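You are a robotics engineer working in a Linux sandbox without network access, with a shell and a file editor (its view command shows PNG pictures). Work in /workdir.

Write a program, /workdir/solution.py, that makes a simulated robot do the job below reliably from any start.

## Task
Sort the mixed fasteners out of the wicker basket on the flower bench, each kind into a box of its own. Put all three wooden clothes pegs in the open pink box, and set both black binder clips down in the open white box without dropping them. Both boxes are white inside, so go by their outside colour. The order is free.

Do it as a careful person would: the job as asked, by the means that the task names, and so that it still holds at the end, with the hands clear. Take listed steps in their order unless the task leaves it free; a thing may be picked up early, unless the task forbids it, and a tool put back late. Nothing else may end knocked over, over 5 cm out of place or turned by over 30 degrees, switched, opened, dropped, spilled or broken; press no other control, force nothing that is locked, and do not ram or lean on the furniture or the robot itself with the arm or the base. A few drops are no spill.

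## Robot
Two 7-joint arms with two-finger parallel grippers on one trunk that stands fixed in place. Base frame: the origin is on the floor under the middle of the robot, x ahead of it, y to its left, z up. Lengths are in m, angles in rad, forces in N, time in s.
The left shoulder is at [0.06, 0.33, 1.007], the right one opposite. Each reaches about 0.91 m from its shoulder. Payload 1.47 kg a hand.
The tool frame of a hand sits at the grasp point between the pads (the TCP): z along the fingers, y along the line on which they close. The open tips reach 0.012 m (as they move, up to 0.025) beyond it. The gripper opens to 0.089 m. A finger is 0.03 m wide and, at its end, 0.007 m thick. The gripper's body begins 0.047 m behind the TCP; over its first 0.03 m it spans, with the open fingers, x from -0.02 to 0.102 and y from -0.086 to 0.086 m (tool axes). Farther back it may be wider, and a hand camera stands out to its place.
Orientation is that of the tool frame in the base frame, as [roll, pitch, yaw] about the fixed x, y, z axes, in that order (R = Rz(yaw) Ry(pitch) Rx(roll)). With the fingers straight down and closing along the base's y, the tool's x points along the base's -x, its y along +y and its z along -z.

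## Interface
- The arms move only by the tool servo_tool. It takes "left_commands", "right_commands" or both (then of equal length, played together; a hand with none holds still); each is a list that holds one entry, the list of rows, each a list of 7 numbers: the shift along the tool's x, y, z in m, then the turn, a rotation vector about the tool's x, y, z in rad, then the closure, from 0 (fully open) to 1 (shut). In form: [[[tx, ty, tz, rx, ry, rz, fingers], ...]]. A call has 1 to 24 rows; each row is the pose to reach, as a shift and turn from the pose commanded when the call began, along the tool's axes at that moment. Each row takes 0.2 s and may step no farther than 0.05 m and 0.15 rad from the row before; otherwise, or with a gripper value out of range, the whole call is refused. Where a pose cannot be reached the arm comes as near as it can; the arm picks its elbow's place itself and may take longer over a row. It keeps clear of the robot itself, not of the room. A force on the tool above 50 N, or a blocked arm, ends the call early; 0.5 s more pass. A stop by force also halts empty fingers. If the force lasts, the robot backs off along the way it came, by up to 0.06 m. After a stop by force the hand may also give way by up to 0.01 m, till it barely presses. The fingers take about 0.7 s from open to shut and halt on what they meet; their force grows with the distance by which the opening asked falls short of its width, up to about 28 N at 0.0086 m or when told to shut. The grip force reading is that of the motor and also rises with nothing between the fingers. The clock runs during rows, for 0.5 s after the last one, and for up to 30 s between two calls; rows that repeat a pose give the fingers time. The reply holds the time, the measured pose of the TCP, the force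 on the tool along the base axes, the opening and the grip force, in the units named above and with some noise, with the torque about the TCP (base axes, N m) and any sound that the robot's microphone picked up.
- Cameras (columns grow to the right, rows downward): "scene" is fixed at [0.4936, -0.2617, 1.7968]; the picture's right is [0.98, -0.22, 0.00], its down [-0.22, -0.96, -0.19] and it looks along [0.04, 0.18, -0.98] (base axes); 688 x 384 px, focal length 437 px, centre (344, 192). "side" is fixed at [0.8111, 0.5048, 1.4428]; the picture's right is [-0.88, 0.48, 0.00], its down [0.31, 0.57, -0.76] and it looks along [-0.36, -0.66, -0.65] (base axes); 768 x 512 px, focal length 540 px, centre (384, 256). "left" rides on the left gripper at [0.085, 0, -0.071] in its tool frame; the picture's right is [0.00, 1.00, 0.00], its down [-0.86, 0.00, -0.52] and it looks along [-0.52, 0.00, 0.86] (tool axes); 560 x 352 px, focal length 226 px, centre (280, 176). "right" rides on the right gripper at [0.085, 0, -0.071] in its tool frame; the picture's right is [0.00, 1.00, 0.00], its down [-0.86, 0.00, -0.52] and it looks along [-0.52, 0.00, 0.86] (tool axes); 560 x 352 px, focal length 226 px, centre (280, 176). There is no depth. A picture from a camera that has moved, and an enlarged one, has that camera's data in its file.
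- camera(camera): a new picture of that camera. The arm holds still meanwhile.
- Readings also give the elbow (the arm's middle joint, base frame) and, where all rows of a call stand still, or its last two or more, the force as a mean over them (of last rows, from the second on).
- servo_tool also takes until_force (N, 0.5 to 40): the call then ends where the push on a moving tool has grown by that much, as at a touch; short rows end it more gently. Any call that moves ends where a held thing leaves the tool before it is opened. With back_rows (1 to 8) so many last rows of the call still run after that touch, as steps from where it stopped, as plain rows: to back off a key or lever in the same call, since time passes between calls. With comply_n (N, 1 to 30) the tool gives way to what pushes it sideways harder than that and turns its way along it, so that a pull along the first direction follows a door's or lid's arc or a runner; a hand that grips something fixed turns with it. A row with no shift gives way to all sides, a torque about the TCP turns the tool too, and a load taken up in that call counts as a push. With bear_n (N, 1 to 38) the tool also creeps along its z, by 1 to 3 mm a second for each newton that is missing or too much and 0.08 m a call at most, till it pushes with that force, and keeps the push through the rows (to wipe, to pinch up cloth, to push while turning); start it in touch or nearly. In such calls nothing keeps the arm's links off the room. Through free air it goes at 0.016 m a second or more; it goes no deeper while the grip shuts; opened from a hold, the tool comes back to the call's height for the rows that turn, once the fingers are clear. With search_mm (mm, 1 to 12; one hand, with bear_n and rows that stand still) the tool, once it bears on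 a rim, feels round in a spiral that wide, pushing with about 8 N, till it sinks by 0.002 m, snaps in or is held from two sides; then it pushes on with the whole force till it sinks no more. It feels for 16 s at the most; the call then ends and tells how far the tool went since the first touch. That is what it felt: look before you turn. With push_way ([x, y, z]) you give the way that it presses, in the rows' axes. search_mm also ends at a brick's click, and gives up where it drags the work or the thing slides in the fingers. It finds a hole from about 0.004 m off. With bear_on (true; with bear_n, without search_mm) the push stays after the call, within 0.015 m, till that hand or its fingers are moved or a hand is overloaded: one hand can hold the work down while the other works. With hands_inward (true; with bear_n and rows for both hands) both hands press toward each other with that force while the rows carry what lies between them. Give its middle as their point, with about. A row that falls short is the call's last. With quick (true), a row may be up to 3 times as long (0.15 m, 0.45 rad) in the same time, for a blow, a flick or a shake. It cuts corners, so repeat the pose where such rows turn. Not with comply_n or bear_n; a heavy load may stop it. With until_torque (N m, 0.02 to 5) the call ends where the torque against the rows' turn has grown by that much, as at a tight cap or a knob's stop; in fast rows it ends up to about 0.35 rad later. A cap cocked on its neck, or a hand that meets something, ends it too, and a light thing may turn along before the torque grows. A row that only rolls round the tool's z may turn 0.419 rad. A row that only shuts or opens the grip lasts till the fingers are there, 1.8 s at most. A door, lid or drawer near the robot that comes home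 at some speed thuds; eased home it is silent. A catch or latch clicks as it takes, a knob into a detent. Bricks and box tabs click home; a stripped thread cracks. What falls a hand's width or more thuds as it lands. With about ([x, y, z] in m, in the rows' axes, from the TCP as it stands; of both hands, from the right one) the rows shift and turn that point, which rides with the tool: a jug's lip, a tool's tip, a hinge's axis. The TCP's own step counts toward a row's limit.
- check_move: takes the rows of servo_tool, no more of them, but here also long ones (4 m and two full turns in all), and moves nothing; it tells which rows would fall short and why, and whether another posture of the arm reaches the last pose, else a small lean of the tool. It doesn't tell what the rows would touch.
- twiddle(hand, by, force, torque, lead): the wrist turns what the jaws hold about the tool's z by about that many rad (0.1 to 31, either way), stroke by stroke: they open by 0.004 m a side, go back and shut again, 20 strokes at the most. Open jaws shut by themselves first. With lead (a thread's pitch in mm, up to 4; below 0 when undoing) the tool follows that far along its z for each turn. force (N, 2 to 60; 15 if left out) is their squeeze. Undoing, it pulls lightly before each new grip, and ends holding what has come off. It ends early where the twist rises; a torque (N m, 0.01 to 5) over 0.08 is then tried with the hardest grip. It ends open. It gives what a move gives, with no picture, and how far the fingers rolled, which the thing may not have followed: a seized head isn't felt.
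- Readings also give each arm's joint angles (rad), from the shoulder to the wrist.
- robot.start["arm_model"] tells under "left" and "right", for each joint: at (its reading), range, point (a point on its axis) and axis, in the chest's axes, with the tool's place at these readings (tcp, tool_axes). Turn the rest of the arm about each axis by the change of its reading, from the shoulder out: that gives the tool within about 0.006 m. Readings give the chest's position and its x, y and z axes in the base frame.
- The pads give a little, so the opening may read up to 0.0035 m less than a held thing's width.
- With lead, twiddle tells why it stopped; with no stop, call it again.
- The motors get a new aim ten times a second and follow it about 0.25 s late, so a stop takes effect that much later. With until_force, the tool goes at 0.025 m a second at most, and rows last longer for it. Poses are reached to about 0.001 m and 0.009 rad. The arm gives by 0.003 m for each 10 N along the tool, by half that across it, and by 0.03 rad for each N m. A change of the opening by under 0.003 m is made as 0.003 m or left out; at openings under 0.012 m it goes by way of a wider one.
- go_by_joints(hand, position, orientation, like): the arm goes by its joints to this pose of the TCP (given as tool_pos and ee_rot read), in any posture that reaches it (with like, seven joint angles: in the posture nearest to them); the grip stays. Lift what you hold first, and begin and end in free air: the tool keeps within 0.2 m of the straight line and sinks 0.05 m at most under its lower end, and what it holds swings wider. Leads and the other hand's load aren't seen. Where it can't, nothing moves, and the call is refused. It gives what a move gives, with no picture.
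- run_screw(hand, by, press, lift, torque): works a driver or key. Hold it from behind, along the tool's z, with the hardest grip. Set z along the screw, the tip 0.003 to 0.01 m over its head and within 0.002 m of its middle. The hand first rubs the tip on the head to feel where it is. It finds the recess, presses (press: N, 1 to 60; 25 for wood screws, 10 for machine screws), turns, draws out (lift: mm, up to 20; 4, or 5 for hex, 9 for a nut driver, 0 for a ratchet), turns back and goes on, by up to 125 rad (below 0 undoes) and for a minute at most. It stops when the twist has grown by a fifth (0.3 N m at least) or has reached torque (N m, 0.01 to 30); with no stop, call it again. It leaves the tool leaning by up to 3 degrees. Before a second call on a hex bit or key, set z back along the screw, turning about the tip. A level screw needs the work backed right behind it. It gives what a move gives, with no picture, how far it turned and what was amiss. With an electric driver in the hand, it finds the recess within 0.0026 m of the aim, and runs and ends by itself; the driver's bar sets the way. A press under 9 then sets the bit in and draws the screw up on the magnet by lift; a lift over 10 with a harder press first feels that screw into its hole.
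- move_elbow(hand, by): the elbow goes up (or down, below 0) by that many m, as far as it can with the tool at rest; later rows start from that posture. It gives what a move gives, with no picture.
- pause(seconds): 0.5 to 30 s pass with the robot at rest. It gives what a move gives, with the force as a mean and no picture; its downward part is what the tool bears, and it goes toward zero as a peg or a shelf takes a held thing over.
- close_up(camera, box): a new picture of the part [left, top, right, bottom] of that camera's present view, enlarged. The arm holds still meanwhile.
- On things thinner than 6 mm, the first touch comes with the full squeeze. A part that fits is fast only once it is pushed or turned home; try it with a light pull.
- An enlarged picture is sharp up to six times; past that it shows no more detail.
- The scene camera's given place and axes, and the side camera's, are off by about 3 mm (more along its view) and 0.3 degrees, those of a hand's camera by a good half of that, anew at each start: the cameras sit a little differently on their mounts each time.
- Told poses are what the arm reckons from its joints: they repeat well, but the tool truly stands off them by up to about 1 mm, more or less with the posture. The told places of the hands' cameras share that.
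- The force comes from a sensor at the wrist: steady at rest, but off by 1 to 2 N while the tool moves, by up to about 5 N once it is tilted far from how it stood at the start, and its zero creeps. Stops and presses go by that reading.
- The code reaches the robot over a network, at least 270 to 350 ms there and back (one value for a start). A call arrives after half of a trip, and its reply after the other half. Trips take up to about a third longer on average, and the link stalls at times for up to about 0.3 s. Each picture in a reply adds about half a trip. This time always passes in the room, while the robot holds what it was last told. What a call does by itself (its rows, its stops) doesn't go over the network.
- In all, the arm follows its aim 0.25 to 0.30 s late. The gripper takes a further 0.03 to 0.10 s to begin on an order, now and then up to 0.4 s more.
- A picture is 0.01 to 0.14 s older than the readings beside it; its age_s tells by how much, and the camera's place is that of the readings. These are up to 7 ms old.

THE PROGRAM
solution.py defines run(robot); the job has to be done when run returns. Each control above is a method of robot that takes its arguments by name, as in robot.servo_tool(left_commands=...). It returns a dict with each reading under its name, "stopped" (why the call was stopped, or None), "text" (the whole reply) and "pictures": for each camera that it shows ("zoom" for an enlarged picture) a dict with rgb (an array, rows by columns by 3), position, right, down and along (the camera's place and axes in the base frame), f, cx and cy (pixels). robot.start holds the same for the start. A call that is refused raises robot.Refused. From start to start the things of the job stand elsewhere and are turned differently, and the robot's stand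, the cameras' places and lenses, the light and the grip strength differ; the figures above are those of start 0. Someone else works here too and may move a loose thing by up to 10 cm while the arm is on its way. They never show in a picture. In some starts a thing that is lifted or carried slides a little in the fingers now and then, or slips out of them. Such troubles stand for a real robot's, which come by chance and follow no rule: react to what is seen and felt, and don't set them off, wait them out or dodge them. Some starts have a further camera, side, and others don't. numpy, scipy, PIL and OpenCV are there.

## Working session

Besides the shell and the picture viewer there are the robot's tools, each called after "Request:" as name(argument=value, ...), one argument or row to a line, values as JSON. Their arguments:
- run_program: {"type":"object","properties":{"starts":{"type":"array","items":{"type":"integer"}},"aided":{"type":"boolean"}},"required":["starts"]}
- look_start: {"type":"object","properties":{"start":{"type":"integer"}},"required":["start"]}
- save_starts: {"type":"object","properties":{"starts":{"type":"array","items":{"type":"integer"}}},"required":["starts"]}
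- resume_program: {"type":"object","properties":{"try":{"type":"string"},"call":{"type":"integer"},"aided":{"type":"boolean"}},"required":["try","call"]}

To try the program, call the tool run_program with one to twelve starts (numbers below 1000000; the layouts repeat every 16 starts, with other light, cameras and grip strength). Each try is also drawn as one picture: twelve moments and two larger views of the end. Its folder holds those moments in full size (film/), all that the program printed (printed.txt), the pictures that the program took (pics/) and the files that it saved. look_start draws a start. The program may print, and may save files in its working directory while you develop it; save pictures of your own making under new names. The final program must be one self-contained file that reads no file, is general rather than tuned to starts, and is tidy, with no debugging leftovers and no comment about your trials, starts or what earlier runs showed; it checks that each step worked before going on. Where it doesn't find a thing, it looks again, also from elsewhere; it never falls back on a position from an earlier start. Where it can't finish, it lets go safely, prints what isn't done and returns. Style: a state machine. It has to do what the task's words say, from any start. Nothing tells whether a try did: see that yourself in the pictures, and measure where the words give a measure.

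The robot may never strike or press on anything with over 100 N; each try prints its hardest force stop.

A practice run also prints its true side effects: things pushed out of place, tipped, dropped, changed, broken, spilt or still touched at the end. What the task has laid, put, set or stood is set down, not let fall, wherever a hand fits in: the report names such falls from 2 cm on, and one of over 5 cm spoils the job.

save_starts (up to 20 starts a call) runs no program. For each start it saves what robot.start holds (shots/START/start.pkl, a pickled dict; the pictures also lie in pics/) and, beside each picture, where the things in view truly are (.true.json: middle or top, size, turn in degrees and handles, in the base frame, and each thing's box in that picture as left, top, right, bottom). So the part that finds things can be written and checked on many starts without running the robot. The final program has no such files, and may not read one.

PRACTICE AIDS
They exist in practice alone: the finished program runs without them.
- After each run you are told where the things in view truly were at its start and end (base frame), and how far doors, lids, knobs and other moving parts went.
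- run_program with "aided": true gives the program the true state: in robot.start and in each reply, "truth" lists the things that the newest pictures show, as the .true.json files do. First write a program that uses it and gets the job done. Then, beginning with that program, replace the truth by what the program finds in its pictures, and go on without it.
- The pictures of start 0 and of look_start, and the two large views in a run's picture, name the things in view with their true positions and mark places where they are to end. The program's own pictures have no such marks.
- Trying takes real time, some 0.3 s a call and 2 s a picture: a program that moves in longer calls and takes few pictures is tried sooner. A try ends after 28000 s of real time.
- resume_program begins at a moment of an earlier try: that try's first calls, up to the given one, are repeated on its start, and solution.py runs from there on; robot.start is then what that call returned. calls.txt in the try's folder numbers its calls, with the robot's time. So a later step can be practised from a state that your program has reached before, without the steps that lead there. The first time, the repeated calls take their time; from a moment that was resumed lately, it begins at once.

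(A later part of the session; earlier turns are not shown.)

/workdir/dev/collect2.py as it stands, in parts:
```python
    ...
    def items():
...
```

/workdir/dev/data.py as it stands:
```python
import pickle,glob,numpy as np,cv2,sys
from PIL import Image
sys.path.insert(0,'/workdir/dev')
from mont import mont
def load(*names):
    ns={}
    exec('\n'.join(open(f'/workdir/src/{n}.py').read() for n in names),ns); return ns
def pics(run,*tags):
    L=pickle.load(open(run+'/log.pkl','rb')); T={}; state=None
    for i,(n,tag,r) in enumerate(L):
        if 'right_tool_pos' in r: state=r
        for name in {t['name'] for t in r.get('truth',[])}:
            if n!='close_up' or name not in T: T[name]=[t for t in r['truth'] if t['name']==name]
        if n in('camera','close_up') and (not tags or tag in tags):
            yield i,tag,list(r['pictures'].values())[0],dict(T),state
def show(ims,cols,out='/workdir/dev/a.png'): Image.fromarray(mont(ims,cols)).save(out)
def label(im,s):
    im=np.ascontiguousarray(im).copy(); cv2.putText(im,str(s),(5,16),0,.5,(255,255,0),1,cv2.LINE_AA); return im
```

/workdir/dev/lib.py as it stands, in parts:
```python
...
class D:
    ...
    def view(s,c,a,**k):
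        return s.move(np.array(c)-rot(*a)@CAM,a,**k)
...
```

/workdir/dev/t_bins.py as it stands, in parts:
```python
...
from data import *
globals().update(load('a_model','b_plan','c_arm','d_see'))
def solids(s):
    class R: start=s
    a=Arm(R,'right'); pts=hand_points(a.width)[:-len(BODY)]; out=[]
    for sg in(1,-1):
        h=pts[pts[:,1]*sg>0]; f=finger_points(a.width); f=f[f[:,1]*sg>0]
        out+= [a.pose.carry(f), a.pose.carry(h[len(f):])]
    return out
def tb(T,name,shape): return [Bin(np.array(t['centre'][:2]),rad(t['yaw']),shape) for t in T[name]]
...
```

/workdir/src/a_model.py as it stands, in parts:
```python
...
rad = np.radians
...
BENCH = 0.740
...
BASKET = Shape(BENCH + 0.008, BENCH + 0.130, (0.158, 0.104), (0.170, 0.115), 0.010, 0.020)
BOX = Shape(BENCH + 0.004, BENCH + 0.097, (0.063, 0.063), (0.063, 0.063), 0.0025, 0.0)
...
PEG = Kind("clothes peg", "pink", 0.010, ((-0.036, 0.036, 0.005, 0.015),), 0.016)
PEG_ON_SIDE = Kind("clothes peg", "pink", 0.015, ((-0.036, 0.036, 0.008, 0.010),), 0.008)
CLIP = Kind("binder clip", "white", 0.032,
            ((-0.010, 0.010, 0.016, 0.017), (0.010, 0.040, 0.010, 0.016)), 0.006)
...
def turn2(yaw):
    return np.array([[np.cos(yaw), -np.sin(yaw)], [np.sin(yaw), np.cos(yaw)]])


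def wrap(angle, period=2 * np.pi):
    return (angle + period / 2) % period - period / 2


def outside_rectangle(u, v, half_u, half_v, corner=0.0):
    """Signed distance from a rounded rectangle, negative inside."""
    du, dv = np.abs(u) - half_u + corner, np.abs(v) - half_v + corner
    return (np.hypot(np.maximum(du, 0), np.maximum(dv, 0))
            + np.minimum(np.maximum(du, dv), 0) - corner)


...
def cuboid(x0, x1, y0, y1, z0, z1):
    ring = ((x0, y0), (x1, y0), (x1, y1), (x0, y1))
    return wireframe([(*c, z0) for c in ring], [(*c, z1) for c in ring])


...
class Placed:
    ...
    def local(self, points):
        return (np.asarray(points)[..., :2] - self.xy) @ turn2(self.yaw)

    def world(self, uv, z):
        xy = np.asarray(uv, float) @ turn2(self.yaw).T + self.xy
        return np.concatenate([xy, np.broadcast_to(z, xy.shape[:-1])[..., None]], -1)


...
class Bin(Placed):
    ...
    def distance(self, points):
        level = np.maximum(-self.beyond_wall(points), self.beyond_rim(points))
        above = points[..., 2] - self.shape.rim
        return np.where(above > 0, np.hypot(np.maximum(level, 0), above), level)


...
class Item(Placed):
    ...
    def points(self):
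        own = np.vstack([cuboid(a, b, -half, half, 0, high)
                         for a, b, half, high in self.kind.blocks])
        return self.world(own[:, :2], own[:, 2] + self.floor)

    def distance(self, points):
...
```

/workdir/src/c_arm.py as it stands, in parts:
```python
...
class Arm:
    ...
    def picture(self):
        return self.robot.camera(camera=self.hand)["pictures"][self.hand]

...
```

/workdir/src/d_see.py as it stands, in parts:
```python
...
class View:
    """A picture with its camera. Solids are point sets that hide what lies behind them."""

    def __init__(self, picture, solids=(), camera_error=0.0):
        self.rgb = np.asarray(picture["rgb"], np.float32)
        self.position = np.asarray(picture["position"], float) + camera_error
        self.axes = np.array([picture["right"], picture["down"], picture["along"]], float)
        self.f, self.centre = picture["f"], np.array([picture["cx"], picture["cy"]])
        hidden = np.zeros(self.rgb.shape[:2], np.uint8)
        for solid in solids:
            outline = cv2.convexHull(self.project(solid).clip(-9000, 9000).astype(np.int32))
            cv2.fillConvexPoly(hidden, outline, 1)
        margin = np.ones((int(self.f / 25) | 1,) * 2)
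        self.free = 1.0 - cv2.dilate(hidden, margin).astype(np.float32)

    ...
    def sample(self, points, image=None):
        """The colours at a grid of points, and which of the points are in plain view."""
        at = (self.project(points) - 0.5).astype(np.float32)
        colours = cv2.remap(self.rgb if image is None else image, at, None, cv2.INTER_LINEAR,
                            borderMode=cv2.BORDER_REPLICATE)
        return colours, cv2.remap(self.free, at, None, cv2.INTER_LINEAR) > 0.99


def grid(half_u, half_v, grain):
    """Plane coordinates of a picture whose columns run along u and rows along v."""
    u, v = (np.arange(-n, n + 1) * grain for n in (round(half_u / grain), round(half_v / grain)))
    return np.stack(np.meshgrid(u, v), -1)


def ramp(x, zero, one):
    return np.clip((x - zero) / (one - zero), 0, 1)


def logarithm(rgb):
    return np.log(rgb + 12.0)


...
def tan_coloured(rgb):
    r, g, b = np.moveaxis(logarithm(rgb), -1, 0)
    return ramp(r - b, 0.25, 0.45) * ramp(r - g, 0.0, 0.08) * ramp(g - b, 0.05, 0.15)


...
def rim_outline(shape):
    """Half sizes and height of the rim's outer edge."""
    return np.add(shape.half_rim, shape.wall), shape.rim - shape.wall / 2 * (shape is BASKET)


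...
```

Request:
run_program(
  starts=[40,41,43],
  aided=true,
)

```text
start 40: the program ran to its end; ended at 264 s after 151 calls; force stops 0; side effects: none; picture: runs/012_start40/film.png
truly, at the start (base frame, m): clothes peg middle [0.475, 0.08, 0.751], turned -90.0 degrees; gift box middle [0.525, -0.389, 0.788], turned -81.0 degrees; clothes peg middle [0.535, 0.01, 0.751], turned -90.0 degrees; clothes peg middle [0.5, 0.16, 0.751], turned -90.0 degrees; binder clip middle [0.53, 0.095, 0.751], turned -90.0 degrees; gift box middle [0.499, -0.173, 0.788], turned 167.0 degrees; binder clip middle [0.48, 0.01, 0.751], turned -90.0 degrees; wicker basket middle [0.48, 0.1, 0.805], turned -90.0 degrees; clothes peg jaw middle [0.475, 0.075, 0.76], turned to -0.0 degrees (shut 0.0, open 17.0); clothes peg jaw middle [0.5, 0.155, 0.76], turned to -0.0 degrees (shut 0.0, open 17.0); binder clip jaw middle [0.48, 0.005, 0.761], turned to -0.0 degrees (shut 0.0, open 28.0); binder clip jaw middle [0.53, 0.09, 0.761], turned to -0.0 degrees (shut 0.0, open 28.0); clothes peg jaw middle [0.535, 0.005, 0.76], turned to -0.0 degrees (shut 0.0, open 17.0)
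truly, at the end (base frame, m): clothes peg middle [0.471, 0.061, 0.76], turned -71.0 degrees; gift box middle [0.525, -0.389, 0.788], turned -81.0 degrees; clothes peg middle [0.427, -0.269, 0.745], turned -30.0 degrees; clothes peg middle [0.453, 0.066, 0.753], turned 115.0 degrees; binder clip middle [0.421, 0.081, 0.751], turned -80.0 degrees; gift box middle [0.499, -0.173, 0.788], turned 167.0 degrees; binder clip middle [0.379, -0.432, 0.754], turned -15.0 degrees; wicker basket middle [0.48, 0.1, 0.805], turned -90.0 degrees; binder clip jaw middle [0.422, 0.076, 0.761], turned to -0.0 degrees (shut 0.0, open 28.0); clothes peg jaw middle [0.444, 0.066, 0.753], turned to -0.0 degrees (shut 0.0, open 17.0); clothes peg jaw middle [0.472, 0.058, 0.751], turned to -0.0 degrees (shut 0.0, open 17.0)
truly, parts that move: clothes peg jaw turns from 0 (shut) to 17 (open) degrees: -0 at the start, -0 to -0 on the way, -0 at the end; clothes peg jaw turns from 0 (shut) to 17 (open) degrees: -0 at the start, -0 to -0 on the way, -0 at the end; binder clip jaw turns from 0 (shut) to 28 (open) degrees: -0 at the start, -0 to -0 on the way, -0 at the end; binder clip jaw turns from 0 (shut) to 28 (open) degrees: -0 at the start, -0 to -0 on the way, -0 at the end; clothes peg jaw turns from 0 (shut) to 17 (open) degrees: -0 at the start, -0 to -0 on the way, -0 at the end; binder clip jaw turns from 0 (shut) to 28 (open) degrees: -0 at the start, -0 to -0 on the way, -0 at the end; ribbon drawer slides from 0 (shut) to 300 (open) mm: 0 at the start, 0 to 0 on the way, 0 at the end; clothes peg jaw turns from 0 (shut) to 17 (open) degrees: -0 at the start, -0 to -0 on the way, -0 at the end
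pink 0 w 0.0096 z 0.93 -> [ 0.02 -0.05] 0.751 0
white 0 w 0.0328 z 0.87 -> [-0.02  0.01] 0.761 160
pink 0 w 0.0096 z 0.91 -> [ 0.02 -0.02] 0.751 0
white 0 w 0.032 z 0.88 -> [0.05 0.01] 0.761 160
pink 170 w 0.01 z 0.92 -> [-0.   -0.01] 0.756 109
white 160 w 0.0332 z 0.90 -> [0.05 0.01] 0.761 160
pink 0 w 0.0096 z 0.91 -> [0.03 0.  ] 0.751 0
pink 0 w 0.0096 z 0.89 -> [0.01 0.02] 0.745 90
white 160 w 0.032 z 0.89 -> [-0.01 -0.  ] 0.754 160

start 41: the program ran to its end; ended at 284 s after 158 calls; force stops 0; side effects: none; picture: runs/012_start41/film.png
truly, at the start (base frame, m): clothes peg middle [0.525, 0.03, 0.751], turned -90.0 degrees; gift box middle [0.63, -0.25, 0.788], turned -90.0 degrees; clothes peg middle [0.585, -0.04, 0.751], turned -90.0 degrees; clothes peg middle [0.55, 0.11, 0.751], turned -90.0 degrees; binder clip middle [0.58, 0.045, 0.751], turned -90.0 degrees; gift box middle [0.451, -0.336, 0.788], turned -3.0 degrees; binder clip middle [0.53, -0.04, 0.751], turned -90.0 degrees; wicker basket middle [0.53, 0.05, 0.805], turned -90.0 degrees; clothes peg jaw middle [0.525, 0.025, 0.76], turned to -0.0 degrees (shut 0.0, open 17.0); clothes peg jaw middle [0.55, 0.105, 0.76], turned to -0.0 degrees (shut 0.0, open 17.0); binder clip jaw middle [0.58, 0.04, 0.761], turned to -0.0 degrees (shut 0.0, open 28.0); binder clip jaw middle [0.53, -0.045, 0.761], turned to -0.0 degrees (shut 0.0, open 28.0); clothes peg jaw middle [0.585, -0.045, 0.76], turned to -0.0 degrees (shut 0.0, open 17.0)
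truly, at the end (base frame, m): clothes peg middle [0.533, 0.032, 0.751], turned -135.0 degrees; gift box middle [0.63, -0.25, 0.788], turned -90.0 degrees; clothes peg middle [0.598, -0.4, 0.745], turned 49.0 degrees; clothes peg middle [0.614, -0.398, 0.752], turned -133.0 degrees; binder clip middle [0.688, -0.404, 0.743], turned -91.0 degrees; gift box middle [0.451, -0.336, 0.788], turned -3.0 degrees; binder clip middle [0.514, 0.06, 0.761], turned -66.0 degrees; clothes peg jaw middle [0.594, -0.391, 0.745], turned to -0.0 degrees (shut 0.0, open 17.0); clothes peg jaw middle [0.612, -0.4, 0.743], turned to -0.0 degrees (shut 0.0, open 17.0); binder clip jaw middle [0.688, -0.409, 0.753], turned to -0.0 degrees (shut 0.0, open 28.0); gold wrapping sheet middle [0.788, -0.423, 0.747], its own corners [[0.7, -0.35, 0.75], [0.715, -0.511, 0.74], [0.874, -0.499, 0.74], [0.861, -0.334, 0.74]], 100% lying open; black paper offcut middle [0.807, -0.247, 0.744], its own corners [[0.733, -0.19, 0.756], [0.75, -0.305, 0.751], [0.875, -0.329, 0.741], [0.869, -0.165, 0.74]], 100% lying open; small grey offcut middle [0.84, -0.493, 0.747], its own corners [[0.817, -0.428, 0.754], [0.821, -0.496, 0.745], [0.862, -0.604, 0.741], [0.86, -0.443, 0.753]], 100% lying open; short maroon offcut middle [0.836, -0.259, 0.742], its own corners [[0.795, -0.231, 0.742], [0.78, -0.306, 0.748], [0.891, -0.334, 0.741], [0.878, -0.165, 0.74]], 100% lying open; tool drawer middle [0.575, -0.248, 0.617], slid to 0.0 (shut 0.0, open 0.3)
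truly, parts that move: clothes peg jaw turns from 0 (shut) to 17 (open) degrees: -0 at the start, -0 to -0 on the way, -0 at the end; clothes peg jaw turns from 0 (shut) to 17 (open) degrees: -0 at the start, -0 to -0 on the way, -0 at the end; binder clip jaw turns from 0 (shut) to 28 (open) degrees: -0 at the start, -0 to -0 on the way, -0 at the end; binder clip jaw turns from 0 (shut) to 28 (open) degrees: -0 at the start, -0 to -0 on the way, -0 at the end; clothes peg jaw turns from 0 (shut) to 17 (open) degrees: -0 at the start, -0 to -0 on the way, -0 at the end; ribbon drawer slides from 0 (shut) to 300 (open) mm: 0 at the start, 0 to 0 on the way, 0 at the end; clothes peg jaw turns from 0 (shut) to 17 (open) degrees: -0 at the start, -0 to -0 on the way, -0 at the end; clothes peg jaw turns from 0 (shut) to 17 (open) degrees: -0 at the start, -0 to -0 on the way, -0 at the end
pink 0 w 0.0097 z 0.87 -> [-0.   -0.04] 0.767 173
white 0 w 0.032 z 0.90 -> [-0.03 -0.02] 0.761 160
pink 0 w 0.0097 z 0.92 -> [-0.02 -0.04] 0.751 0
white 160 w 0.032 z 0.89 -> [-0.01 -0.01] 0.767 142
pink 170 w 0.0097 z 0.87 -> [ 0.02 -0.01] 0.751 2
pink 82 w 0.0147 z 0.92 -> [ 0.   -0.05] 0.751 0
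pink 170 w 0.0097 z 0.89 -> [ 0. -0.] 0.752 170
white 0 w 0.0331 z 0.89 -> [0.08 0.01] 0.743 0
pink 0 w 0.0097 z 0.89 -> [ 0. -0.] 0.745 90

start 43: the program ran to its end; ended at 243 s after 141 calls; force stops 0; side effects: none; picture: runs/012_start43/film.png
truly, at the start (base frame, m): clothes peg middle [0.525, 0.08, 0.751], turned -90.0 degrees; gift box middle [0.63, -0.2, 0.788], turned -90.0 degrees; clothes peg middle [0.585, 0.01, 0.751], turned -90.0 degrees; clothes peg middle [0.55, 0.16, 0.751], turned -90.0 degrees; binder clip middle [0.58, 0.095, 0.751], turned -90.0 degrees; gift box middle [0.471, -0.372, 0.788], turned -94.0 degrees; binder clip middle [0.53, 0.01, 0.751], turned -90.0 degrees; wicker basket middle [0.53, 0.1, 0.805], turned -90.0 degrees; clothes peg jaw middle [0.525, 0.075, 0.76], turned to -0.0 degrees (shut 0.0, open 17.0); clothes peg jaw middle [0.55, 0.155, 0.76], turned to -0.0 degrees (shut 0.0, open 17.0); binder clip jaw middle [0.58, 0.09, 0.761], turned to -0.0 degrees (shut 0.0, open 28.0); binder clip jaw middle [0.53, 0.005, 0.761], turned to -0.0 degrees (shut 0.0, open 28.0); clothes peg jaw middle [0.585, 0.005, 0.76], turned to -0.0 degrees (shut 0.0, open 17.0)
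truly, at the end (base frame, m): clothes peg middle [0.451, -0.191, 0.745], turned 150.0 degrees; gift box middle [0.63, -0.2, 0.788], turned -90.0 degrees; clothes peg middle [0.623, -0.467, 0.745], turned 41.0 degrees; clothes peg middle [0.526, 0.098, 0.76], turned -155.0 degrees; binder clip middle [0.6, 0.082, 0.761], turned 45.0 degrees; gift box middle [0.471, -0.372, 0.788], turned -94.0 degrees; binder clip middle [0.448, -0.017, 0.761], turned 85.0 degrees; clothes peg jaw middle [0.62, -0.458, 0.745], turned to -0.0 degrees (shut 0.0, open 17.0); gold wrapping sheet middle [0.787, -0.373, 0.747], its own corners [[0.699, -0.301, 0.75], [0.715, -0.462, 0.74], [0.874, -0.448, 0.74], [0.86, -0.284, 0.74]], 100% lying open; clothes peg jaw middle [0.443, -0.197, 0.745], turned to -0.0 degrees (shut 0.0, open 17.0); small grey offcut middle [0.84, -0.443, 0.747], its own corners [[0.817, -0.378, 0.754], [0.821, -0.446, 0.745], [0.862, -0.554, 0.741], [0.86, -0.393, 0.753]], 100% lying open; gold-edged maroon offcut middle [0.929, -0.402, 0.749], its own corners [[0.779, -0.263, 0.748], [0.755, -0.43, 0.747], [1.094, -0.496, 0.742], [1.087, -0.419, 0.751]], 100% lying open; long grey sheet middle [0.908, -0.458, 0.744], its own corners [[0.754, -0.352, 0.753], [0.726, -0.499, 0.74], [1.062, -0.564, 0.738], [1.09, -0.416, 0.747]], 100% lying open
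truly, parts that move: clothes peg jaw turns from 0 (shut) to 17 (open) degrees: -0 at the start, -0 to -0 on the way, -0 at the end; clothes peg jaw turns from 0 (shut) to 17 (open) degrees: -0 at the start, -0 to -0 on the way, -0 at the end; binder clip jaw turns from 0 (shut) to 28 (open) degrees: -0 at the start, -0 to -0 on the way, -0 at the end; binder clip jaw turns from 0 (shut) to 28 (open) degrees: -0 at the start, -0 to -0 on the way, -0 at the end; clothes peg jaw turns from 0 (shut) to 17 (open) degrees: -0 at the start, -0 to -0 on the way, -0 at the end; ribbon drawer slides from 0 (shut) to 300 (open) mm: 0 at the start, 0 to 0 on the way, 0 at the end; tool drawer slides from 0 (shut) to 300 (open) mm: 0 at the start, 0 to 0 on the way, 0 at the end; clothes peg jaw turns from 0 (shut) to 17 (open) degrees: -0 at the start, -0 to -0 on the way, -0 at the end
pink 0 w 0.0 z 0.88 -> [0.03 0.03] 0.751 0
white 0 w 0.0332 z 0.89 -> [ 0.04 -0.02] 0.761 160
pink 0 w 0.0096 z 0.86 -> [ 0.01 -0.03] 0.76 170
white 0 w 0.032 z 0.91 -> [0.05 0.01] 0.761 160
pink 0 w 0.01 z 0.89 -> [0.02 0.  ] 0.76 170
pink 90 w 0.0148 z 0.93 -> [0.   0.02] 0.76 170
pink 0 w 0.0096 z 0.89 -> [ 0. -0.] 0.745 90
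pink 90 w 0.0148 z 0.89 -> [ 0.01 -0.02] 0.745 90
```

```bash
cd /workdir/dev; python3 - <<'E'
from t_bins import *
ims=[]
for run in sorted(glob.glob('/workdir/runs/012_*')):
    P=list(pics(run,'basketz'))
    for i,tag,p,T,s in [P[3],P[5],P[7],P[10]]+list(pics(run,'benchz'))[-2:]:
        ims.append(label(cv2.resize(p['rgb'],(560,352)),run[-2:]+' %d'%i))
show(ims,3)
E
```

```text
(no output)
```

View /workdir/dev/a.png

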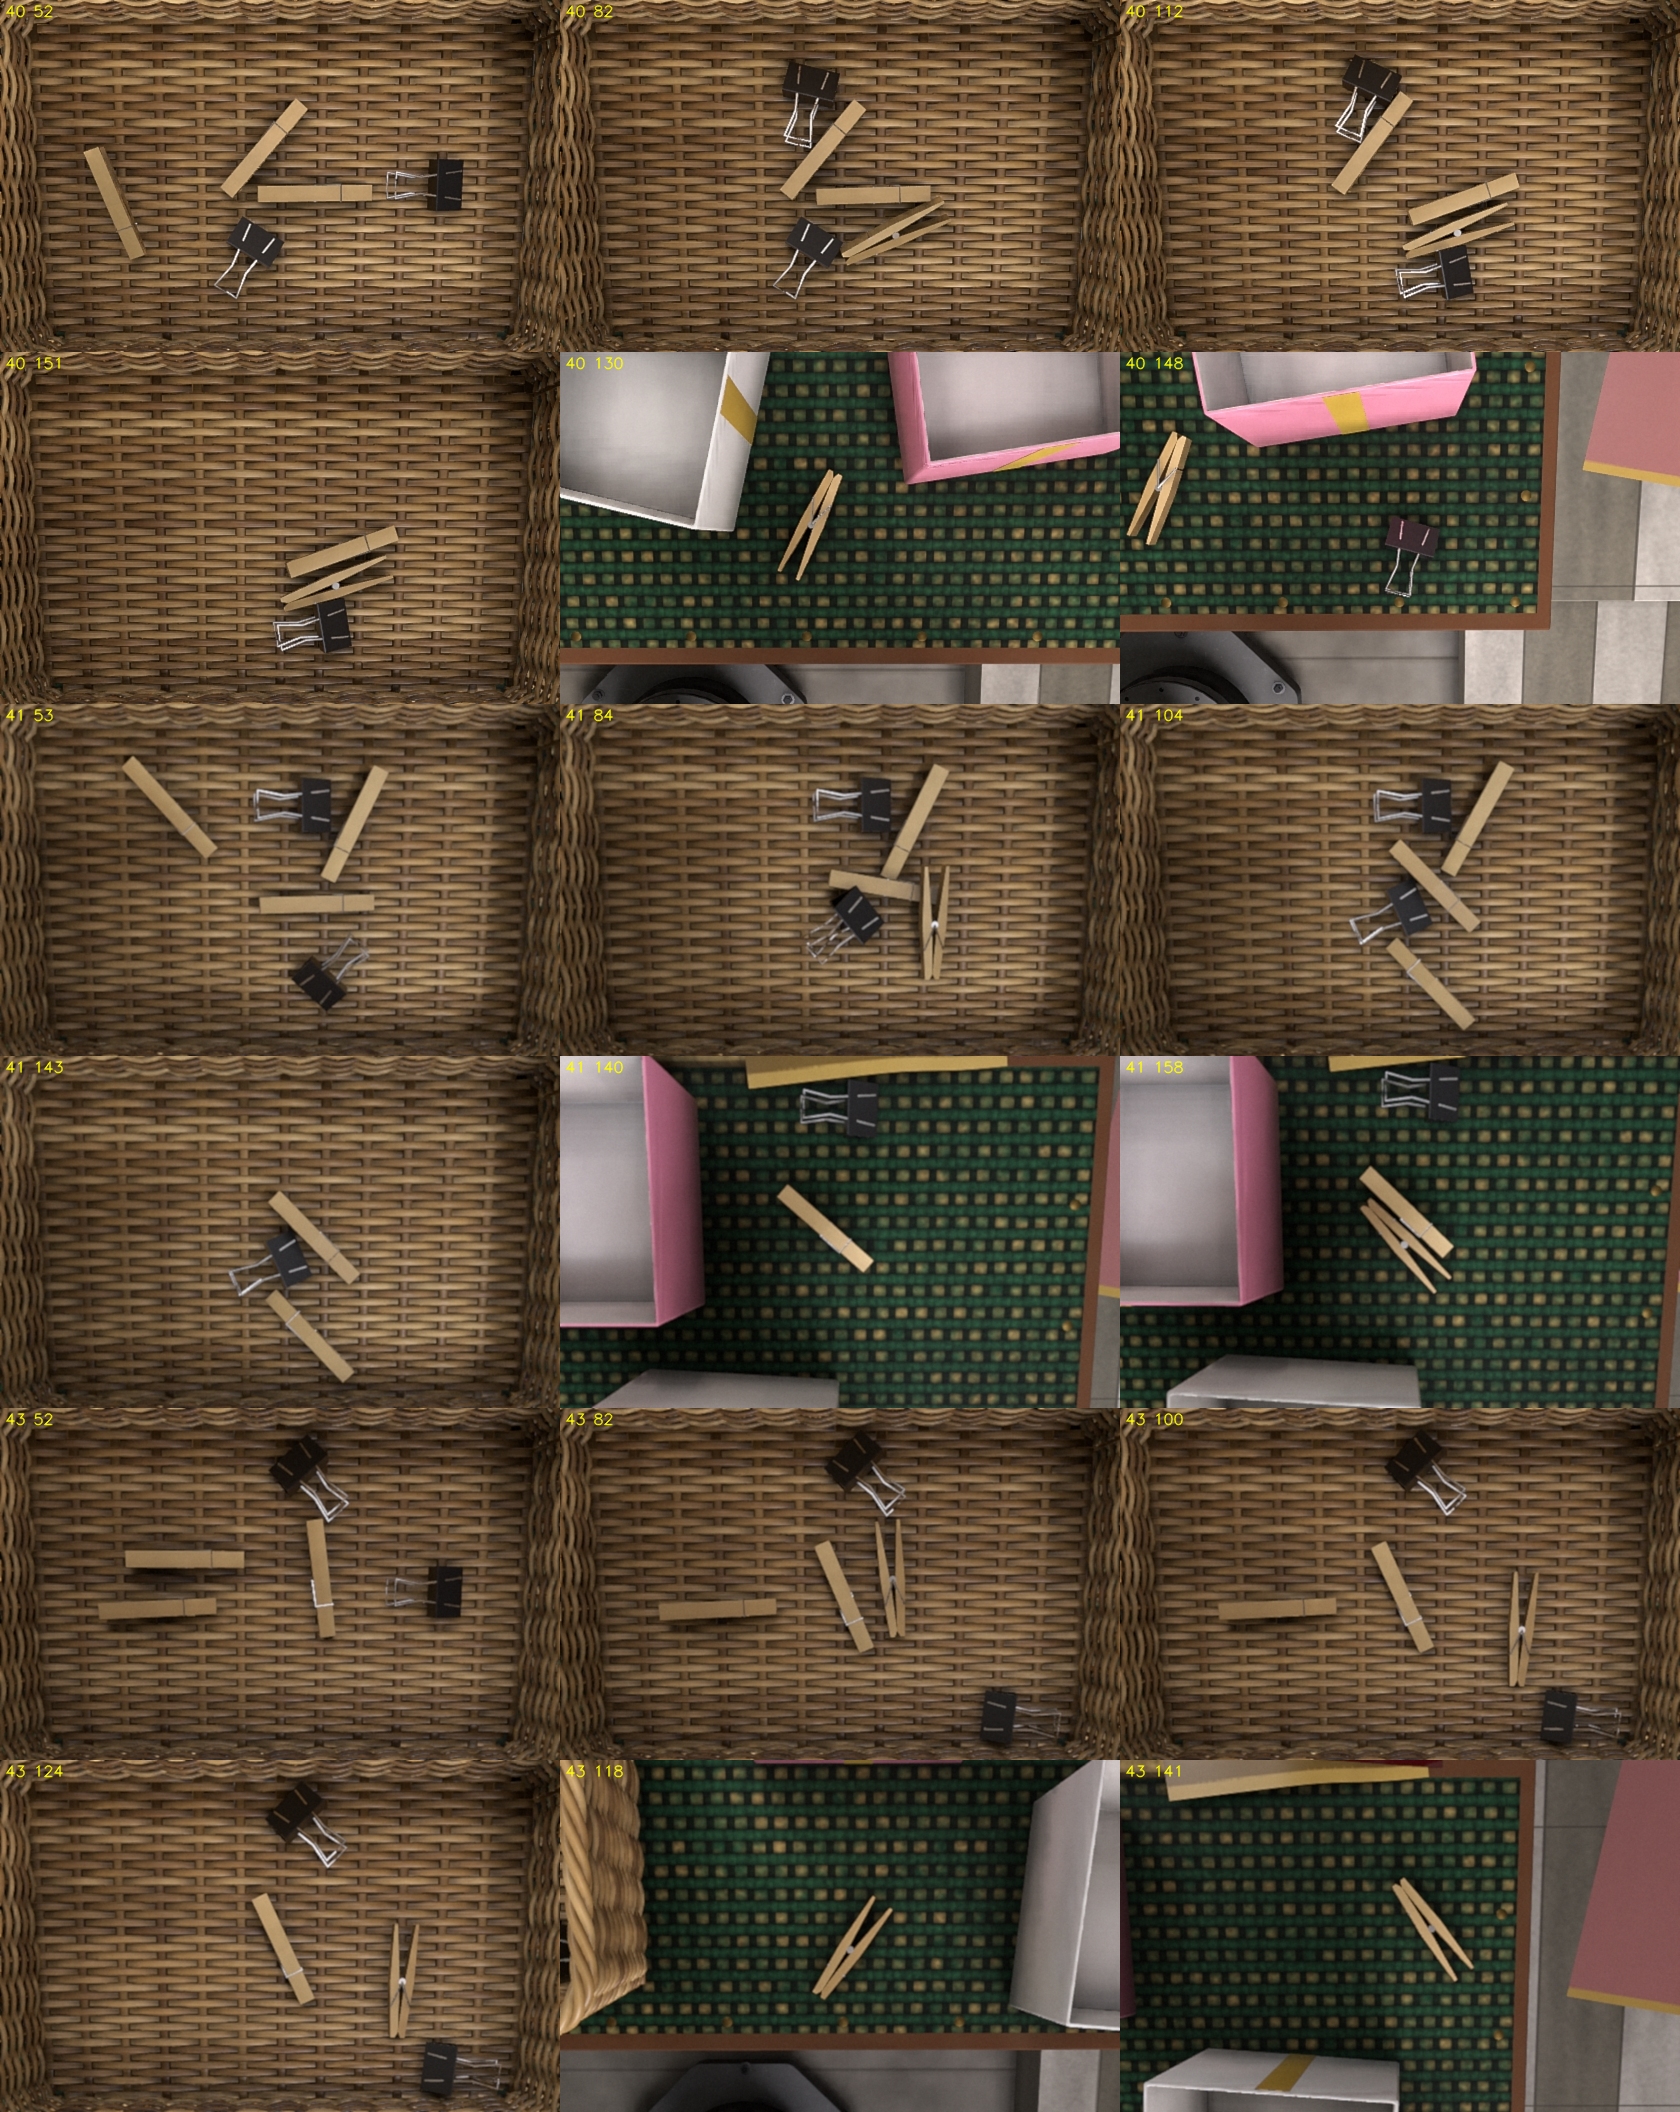

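```bash
cd /workdir; cat > src/e_items.py <<'E'


# ---------------------------------------------------------------- finding the fasteners

MM = 0.001


def patch(u0, u1, v0, v1, slant=0.0):
    """Points, a millimetre apart, of a part of a fastener's top view (in mm)."""
    u, v = np.meshgrid(np.arange(u0, u1 + 0.1), np.arange(v0, v1 + 0.1))
    return np.column_stack([u.ravel(), (v + slant * u).ravel()])


def mirrored(points):
    return np.vstack([points, points * (1, -1)])


# For each way to lie: the height of its top, the turn after which it looks the same, and
# its zones (cue, points, weight). A zone of weight 0 has to show its cue; the others add up.
LOOKS = {
    PEG: (0.014, 180, [
        ("plain wood", patch(-32, -1, -2.5, 2.5), 0), ("plain wood", patch(1, 32, -2.5, 2.5), 0),
        ("plain wood", mirrored(patch(-32, 32, 6, 9)), -0.6),
        ("plain wood", patch(37, 46, -2, 2), -0.4), ("plain wood", patch(-46, -37, -2, 2), -0.4)]),
    PEG_ON_SIDE: (0.009, 360, [
        ("light wood", patch(-31, 28, 4, 6, 0.08), 0), ("light wood", patch(-31, 28, -6, -4, -0.08), 0),
        ("light wood", patch(12, 34, -1.5, 1.5), -0.5),
        ("light wood", mirrored(patch(-31, 28, 9, 11, 0.08)), -0.5),
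        ("no metal", patch(-1, 1, -1, 1), -0.4)]),
    CLIP: (0.012, 180, [
        ("black", patch(-7, 7, 1, 14), 0), ("black", patch(-7, 7, -14, -1), 0),
        ("black", mirrored(patch(-8, 8, 18, 23)), -0.6),
        ("black", patch(12, 17, -15, 15), -0.4), ("black", patch(-17, -12, -15, 15), -0.4)]),
}
HANDLES = patch(13, 38, -10, 10)


def cues(rgb, seen):
    """Maps of what the surface is like, from a top view with two pixels to the millimetre."""
    rgb = np.where(seen[..., None], rgb, np.median(rgb[seen], 0))
    coarse = cv2.resize(rgb, None, fx=0.25, fy=0.25, interpolation=cv2.INTER_AREA)
    ground = cv2.medianBlur(coarse.clip(0, 255).astype(np.uint8), 31).astype(np.float32)
    ground = cv2.resize(ground, rgb.shape[1::-1])
    soft = cv2.GaussianBlur(rgb, (0, 0), 1.0)
    light = logarithm(soft.mean(-1))
    lighter = light - logarithm(ground.mean(-1))
    chroma, ground_chroma = (np.ptp(np.log(c + 3), axis=-1) for c in (soft, ground))
    spread = cv2.GaussianBlur((light - cv2.GaussianBlur(light, (0, 0), 3)) ** 2, (0, 0), 2) ** 0.5
    wood, neutral = tan_coloured(soft), ramp(chroma, 0.55, 0.35)
    blue = logarithm(soft[..., 2])
    maps = {
        "plain wood": wood * ramp(spread, 0.075, 0.035),
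        "light wood": wood * np.maximum(ramp(lighter, 0.0, 0.3), 1 - tan_coloured(ground)),
        "black": neutral * np.maximum(ramp(lighter, -0.2, -0.5),
                                      ramp(ground_chroma - chroma, 0.2, 0.4) * ramp(lighter, 0.5, 0.2)),
        "no metal": 1 - ramp(chroma, 0.6, 0.35) * ramp(lighter, -0.6, -0.2),
        "wire": ramp(chroma, 0.7, 0.4) * cv2.morphologyEx(blue, cv2.MORPH_TOPHAT, np.ones((7, 7))),
    }
    return {name: cv2.GaussianBlur(m * seen, (0, 0), 0.8)[::2, ::2].astype(np.float32)
            for name, m in maps.items()}


def likeness(zones, mean_of):
    """How well a fastener's zones show their cues, given a way to take a zone's mean."""
    needed = [mean_of(cue, points) for cue, points, weight in zones if weight == 0]
    return (np.prod(needed, 0) ** (1 / len(needed))
            + sum(weight * mean_of(cue, points) for cue, points, weight in zones if weight))


def matches(maps, zones, period):
    """The poses (column, row, turn) at which the zones fit the cue maps, with their scores."""
    def everywhere(turn):
        def mean_of(cue, points):
            at = np.round(points @ turn2(turn).T).astype(int)
            low = np.minimum(at.min(0), 0)
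            kernel = np.zeros((np.maximum(at.max(0), 0) - low + 1)[::-1], np.float32)
            np.add.at(kernel, tuple((at - low).T[::-1]), 1 / len(at))
            return np.abs(cv2.filter2D(maps[cue], -1, kernel, anchor=tuple(map(int, -low)),
                                       borderType=cv2.BORDER_CONSTANT))
        return likeness(zones, mean_of)

    turns = rad(np.arange(0, period, 5))
    scores = np.array([everywhere(turn) for turn in turns], np.float32)
    best, found = scores.max(0), []
    peaks = np.argwhere((best == cv2.dilate(best, np.ones((9, 9)))) & (best > 0.2))
    for row, column in sorted(peaks, key=lambda at: -best[tuple(at)])[:10]:
        start = np.array([column, row, turns[scores[:, row, column].argmax()]])
        fit = optimize.minimize(
            lambda x: -likeness(zones, lambda cue, points: zone_mean(maps[cue], points, x)),
            start, method="Nelder-Mead", options=dict(
                initial_simplex=start + np.vstack([np.zeros(3), np.diag([1, 1, 0.04])]),
                xatol=0.05, fatol=0.002))
        found.append((-fit.fun, fit.x))
    return found


def zone_mean(image, points, pose):
    at = points @ turn2(pose[2]).T + pose[:2]
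    return ndimage.map_coordinates(image, at.T[::-1], order=1).mean()


def find_items(view, area, half, floor, where, least=0.3):
    """The fasteners that lie on a floor, within a rectangle of it."""
    uv, found = grid(*np.round(half, 3), MM / 2), []
    for kind, (top, period, zones) in LOOKS.items():
        rgb, seen = view.sample(area.world(uv, floor + top))
        if not seen.any():
            continue
        maps = cues(rgb, seen)
        for score, pose in matches(maps, zones, period):
            if kind is CLIP:
                pose = max(pose, pose + (0, 0, np.pi),
                           key=lambda p: zone_mean(maps["wire"], HANDLES, p))
            xy = area.world(uv[0, 0] + pose[:2] * MM, floor)[:2]
            found.append(Item(xy, wrap(area.yaw + pose[2]), kind, floor, where, score))
    kept = []
    for item in sorted(found, key=lambda i: -i.score):
        core = item.world(patch(-6, 6, 0, 0) * MM * (1 if item.kind is CLIP else 5), floor)
        if item.score > least and all(np.mean(k.distance(core) < 0.001) < 0.5 for k in kept):
            kept.append(item)
    return kept
E
python3 - <<'E'
s=open('/workdir/src/d_see.py').read()
s=s.replace('''    def __init__(self, picture, solids=(), camera_error=0.0):
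        self.rgb = np.asarray(picture["rgb"], np.float32)
''','''    def __init__(self, picture, solids=(), camera_error=0.0, cast=1.0):
        self.rgb = (np.asarray(picture["rgb"]) / cast).astype(np.float32)
''')
open('/workdir/src/d_see.py','w').write(s)
E
cd dev; sed -i "s/'d_see'))/'d_see','e_items'))/" t_bins.py
cat > t_items.py <<'E'
from t_bins import *
from multiprocessing import Pool
cv2.setNumThreads(1)
def cast_of(run):
    i,tag,p,T,s=next(pics(run,'over')); v=View(p); b=tb(T,'gift box',BOX)[1]
    c=np.median(v.sample(b.world(grid(.05,.05,.005),BOX.rim))[0],(0,1)); return c/c.mean()
def truth(T):
    out=[]
    for t in T['clothes peg']+T['binder clip']:
        xy,yaw=np.array(t['centre'][:2]),rad(t['yaw'])+np.pi
        kind=CLIP if t['name']=='binder clip' else PEG_ON_SIDE if 45<t['tilt']<135 else PEG
        if kind is CLIP: xy=xy-.016*np.array([np.cos(yaw),np.sin(yaw)])
        if t['centre'][2]<.79: out.append(Item(xy,yaw,kind,0,''))
    return out
NAME={PEG:'P',PEG_ON_SIDE:'V',CLIP:'C'}
def one(a):
    run,(i,tag,p,T,s),cast=a
    B=tb(T,'wicker basket',BASKET)[0]; boxes=tb(T,'gift box',BOX); sol=solids(s)
    mid=View(p).position+0; v=View(p,sol,0,cast)
    d=v.axes[2]+v.axes[0]*(280-v.centre[0])/v.f+v.axes[1]*(p['rgb'].shape[0]/2-v.centre[1])/v.f; mid=(mid+d*(.755-mid[2])/d[2])[:2]
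    if tag in('basketz','hoverz') : area,half,floor=B,BASKET.half_floor,BASKET.floor
    elif tag=='afterz': area,half,floor=min(boxes,key=lambda b:np.linalg.norm(b.xy-mid)),(.066,.066),BOX.floor
    else:
        area,half,floor=Placed(mid,0),(.11,.17),BENCH
        for b in boxes+[B]:
            h=rim_outline(b.shape)[0]; c=cuboid(-h[0],h[0],-h[1],h[1],BENCH,b.shape.rim); sol.append(b.world(c[:,:2],c[:,2]))
        v=View(p,sol,0,cast)
    t0=time.time(); F=find_items(v,area,half,floor,'',.12); dt=time.time()-t0
    res=[]; used=set()
    for t in truth(T):
        if outside_rectangle(*area.local(t.xy),*half)>0: continue
        vis=v.sample(t.world(t.local(t.points())[None],floor+.012))[1].mean()
        m=[f for f in F if f.kind.box==t.kind.box and np.linalg.norm(f.xy-t.xy)<.012]
        if m:
            f=m[0]; used.add(id(f)); res.append((NAME[t.kind],NAME[f.kind],f.score,*(t.local(f.xy)*1e3),np.degrees(wrap(f.yaw-t.yaw,2*np.pi if t.kind is CLIP else np.pi)),vis))
        elif vis>.9: res.append((NAME[t.kind],'-',0,0,0,0,vis))
    res+=[('-',NAME[f.kind],f.score,*(f.xy*1e3),0,1) for f in F if id(f) not in used]
    return [(run[-11:],i,tag)+r for r in res],dt
if __name__=='__main__':
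    jobs=[]
    for run in sorted(glob.glob('/workdir/runs/01[012]_*')):
        c=cast_of(run); P=list(pics(run,*sys.argv[1:]))
        jobs+=[(run,p,c) for p in P]
    with Pool(2) as pool: R=pool.map(one,jobs)
    print(len(jobs),'time',np.mean([r[1] for r in R])); R=sum([r[0] for r in R],[])
    for k in 'PVC':
        g=[r for r in R if r[3]==k and r[4]==k and r[-1]>.9]
        if g: print(k,len(g),'score pct',np.percentile([r[5] for r in g],[0,5,25,50]).round(2),'err mean',np.mean([r[6:8] for r in g],0).round(1),'p95',np.percentile(np.abs([r[6:9] for r in g]),95,axis=0).round(1),'| false',sorted([round(r[5],2) for r in R if r[3]=='-' and r[4]==k])[::-1][:8])
    bad=[r for r in R if r[-1]>.9 and ((r[3]!='-' and (r[3]!=r[4] or r[5]<.4 or abs(r[8])>12)) or (r[3]=='-' and r[5]>.3))]
    print(len(bad))
    for r in bad[:22]: print(*r[:5],*np.round(r[5:9],2))
E
python3 t_items.py basketz
```

```text
65 time 2.150576818906344
P 137 score pct [0.28 0.39 0.46 0.52] err mean [-0.4 -0.2] p95 [4.6 5.  1.8] | false [np.float64(0.38), np.float64(0.37), np.float64(0.37), np.float64(0.36), np.float64(0.36), np.float64(0.35), np.float64(0.35), np.float64(0.35)]
V 14 score pct [0.54 0.55 0.56 0.59] err mean [-1.7 -0.6] p95 [4.  6.2 5.2] | false [np.float64(0.43), np.float64(0.42), np.float64(0.42), np.float64(0.42), np.float64(0.39), np.float64(0.39), np.float64(0.38), np.float64(0.37)]
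C 118 score pct [0.23 0.33 0.85 0.89] err mean [1.7 0.3] p95 [ 6.   5.7 26.8] | false []
140
/010_start1 7 basketz - P 0.33 428.99 -14.77 0.0
/010_start1 7 basketz - P 0.32 431.04 210.33 0.0
/010_start1 7 basketz - P 0.32 429.15 168.65 0.0
/010_start1 28 basketz - P 0.37 429.09 220.0 0.0
/010_start1 28 basketz - P 0.32 428.94 164.2 0.0
/010_start1 43 basketz - P 0.35 429.73 -15.63 0.0
/010_start1 43 basketz - V 0.3 508.03 209.99 0.0
/010_start1 43 basketz - P 0.3 430.15 210.33 0.0
/010_start1 64 basketz - P 0.36 428.83 -15.0 0.0
/010_start1 64 basketz - P 0.34 430.37 166.97 0.0
/010_start1 64 basketz - V 0.33 600.09 108.15 0.0
/010_start1 64 basketz - P 0.32 429.01 220.06 0.0
/010_start1 85 basketz - P 0.35 429.2 -14.99 0.0
/010_start1 85 basketz - P 0.3 429.16 220.07 0.0
/010_start1 106 basketz - P 0.37 429.1 218.14 0.0
/010_start1 106 basketz - V 0.32 599.89 108.07 0.0
/010_start1 106 basketz - V 0.31 598.85 57.1 0.0
/010_start3 7 basketz P P 0.38 1.01 -5.49 0.02
/010_start3 7 basketz - V 0.33 653.01 6.43 0.0
/010_start3 7 basketz - V 0.33 654.04 57.19 0.0
/010_start3 7 basketz - V 0.32 528.61 184.97 0.0
/010_start3 22 basketz P P 0.38 1.0 -5.47 0.03
```

```bash
cd /workdir/dev; cat > t_maps.py <<'E'
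from t_items import *
ims=[]
for a in sys.argv[2:]:
    run,idx=a.split(':'); run=glob.glob('/workdir/runs/*'+run)[-1]
    i,tag,p,T,s=[x for x in pics(run) if x[0]==int(idx)][0]
    v=View(p,solids(s),0,cast_of(run)); B=tb(T,'wicker basket',BASKET)[0]
    d=v.axes[2]+v.axes[0]*(280-v.centre[0])/v.f+v.axes[1]*(p['rgb'].shape[0]/2-v.centre[1])/v.f; mid=(v.position+d*(.755-v.position[2])/d[2])[:2]
    rgb,seen=v.sample(Placed(mid,-np.pi/2).world(grid(.14,.09,.0005),.76)); M=cues(rgb,seen)
    ims.append(rgb.clip(0,255).astype(np.uint8))
    for names in sys.argv[1].split('/'):
        m=np.stack([M[n]*(3 if n=='wire' else 1) for n in (names.split(',')*3)[:3]],-1)
        ims.append(cv2.resize((m*255).clip(0,255).astype(np.uint8),rgb.shape[1::-1]))
show(ims,len(sys.argv[1].split('/'))+1)
E
python3 t_maps.py "plain wood/light wood,black,wire" 010_start3:7 012_start43:82 012_start41:84
```

```text
(no output)
```

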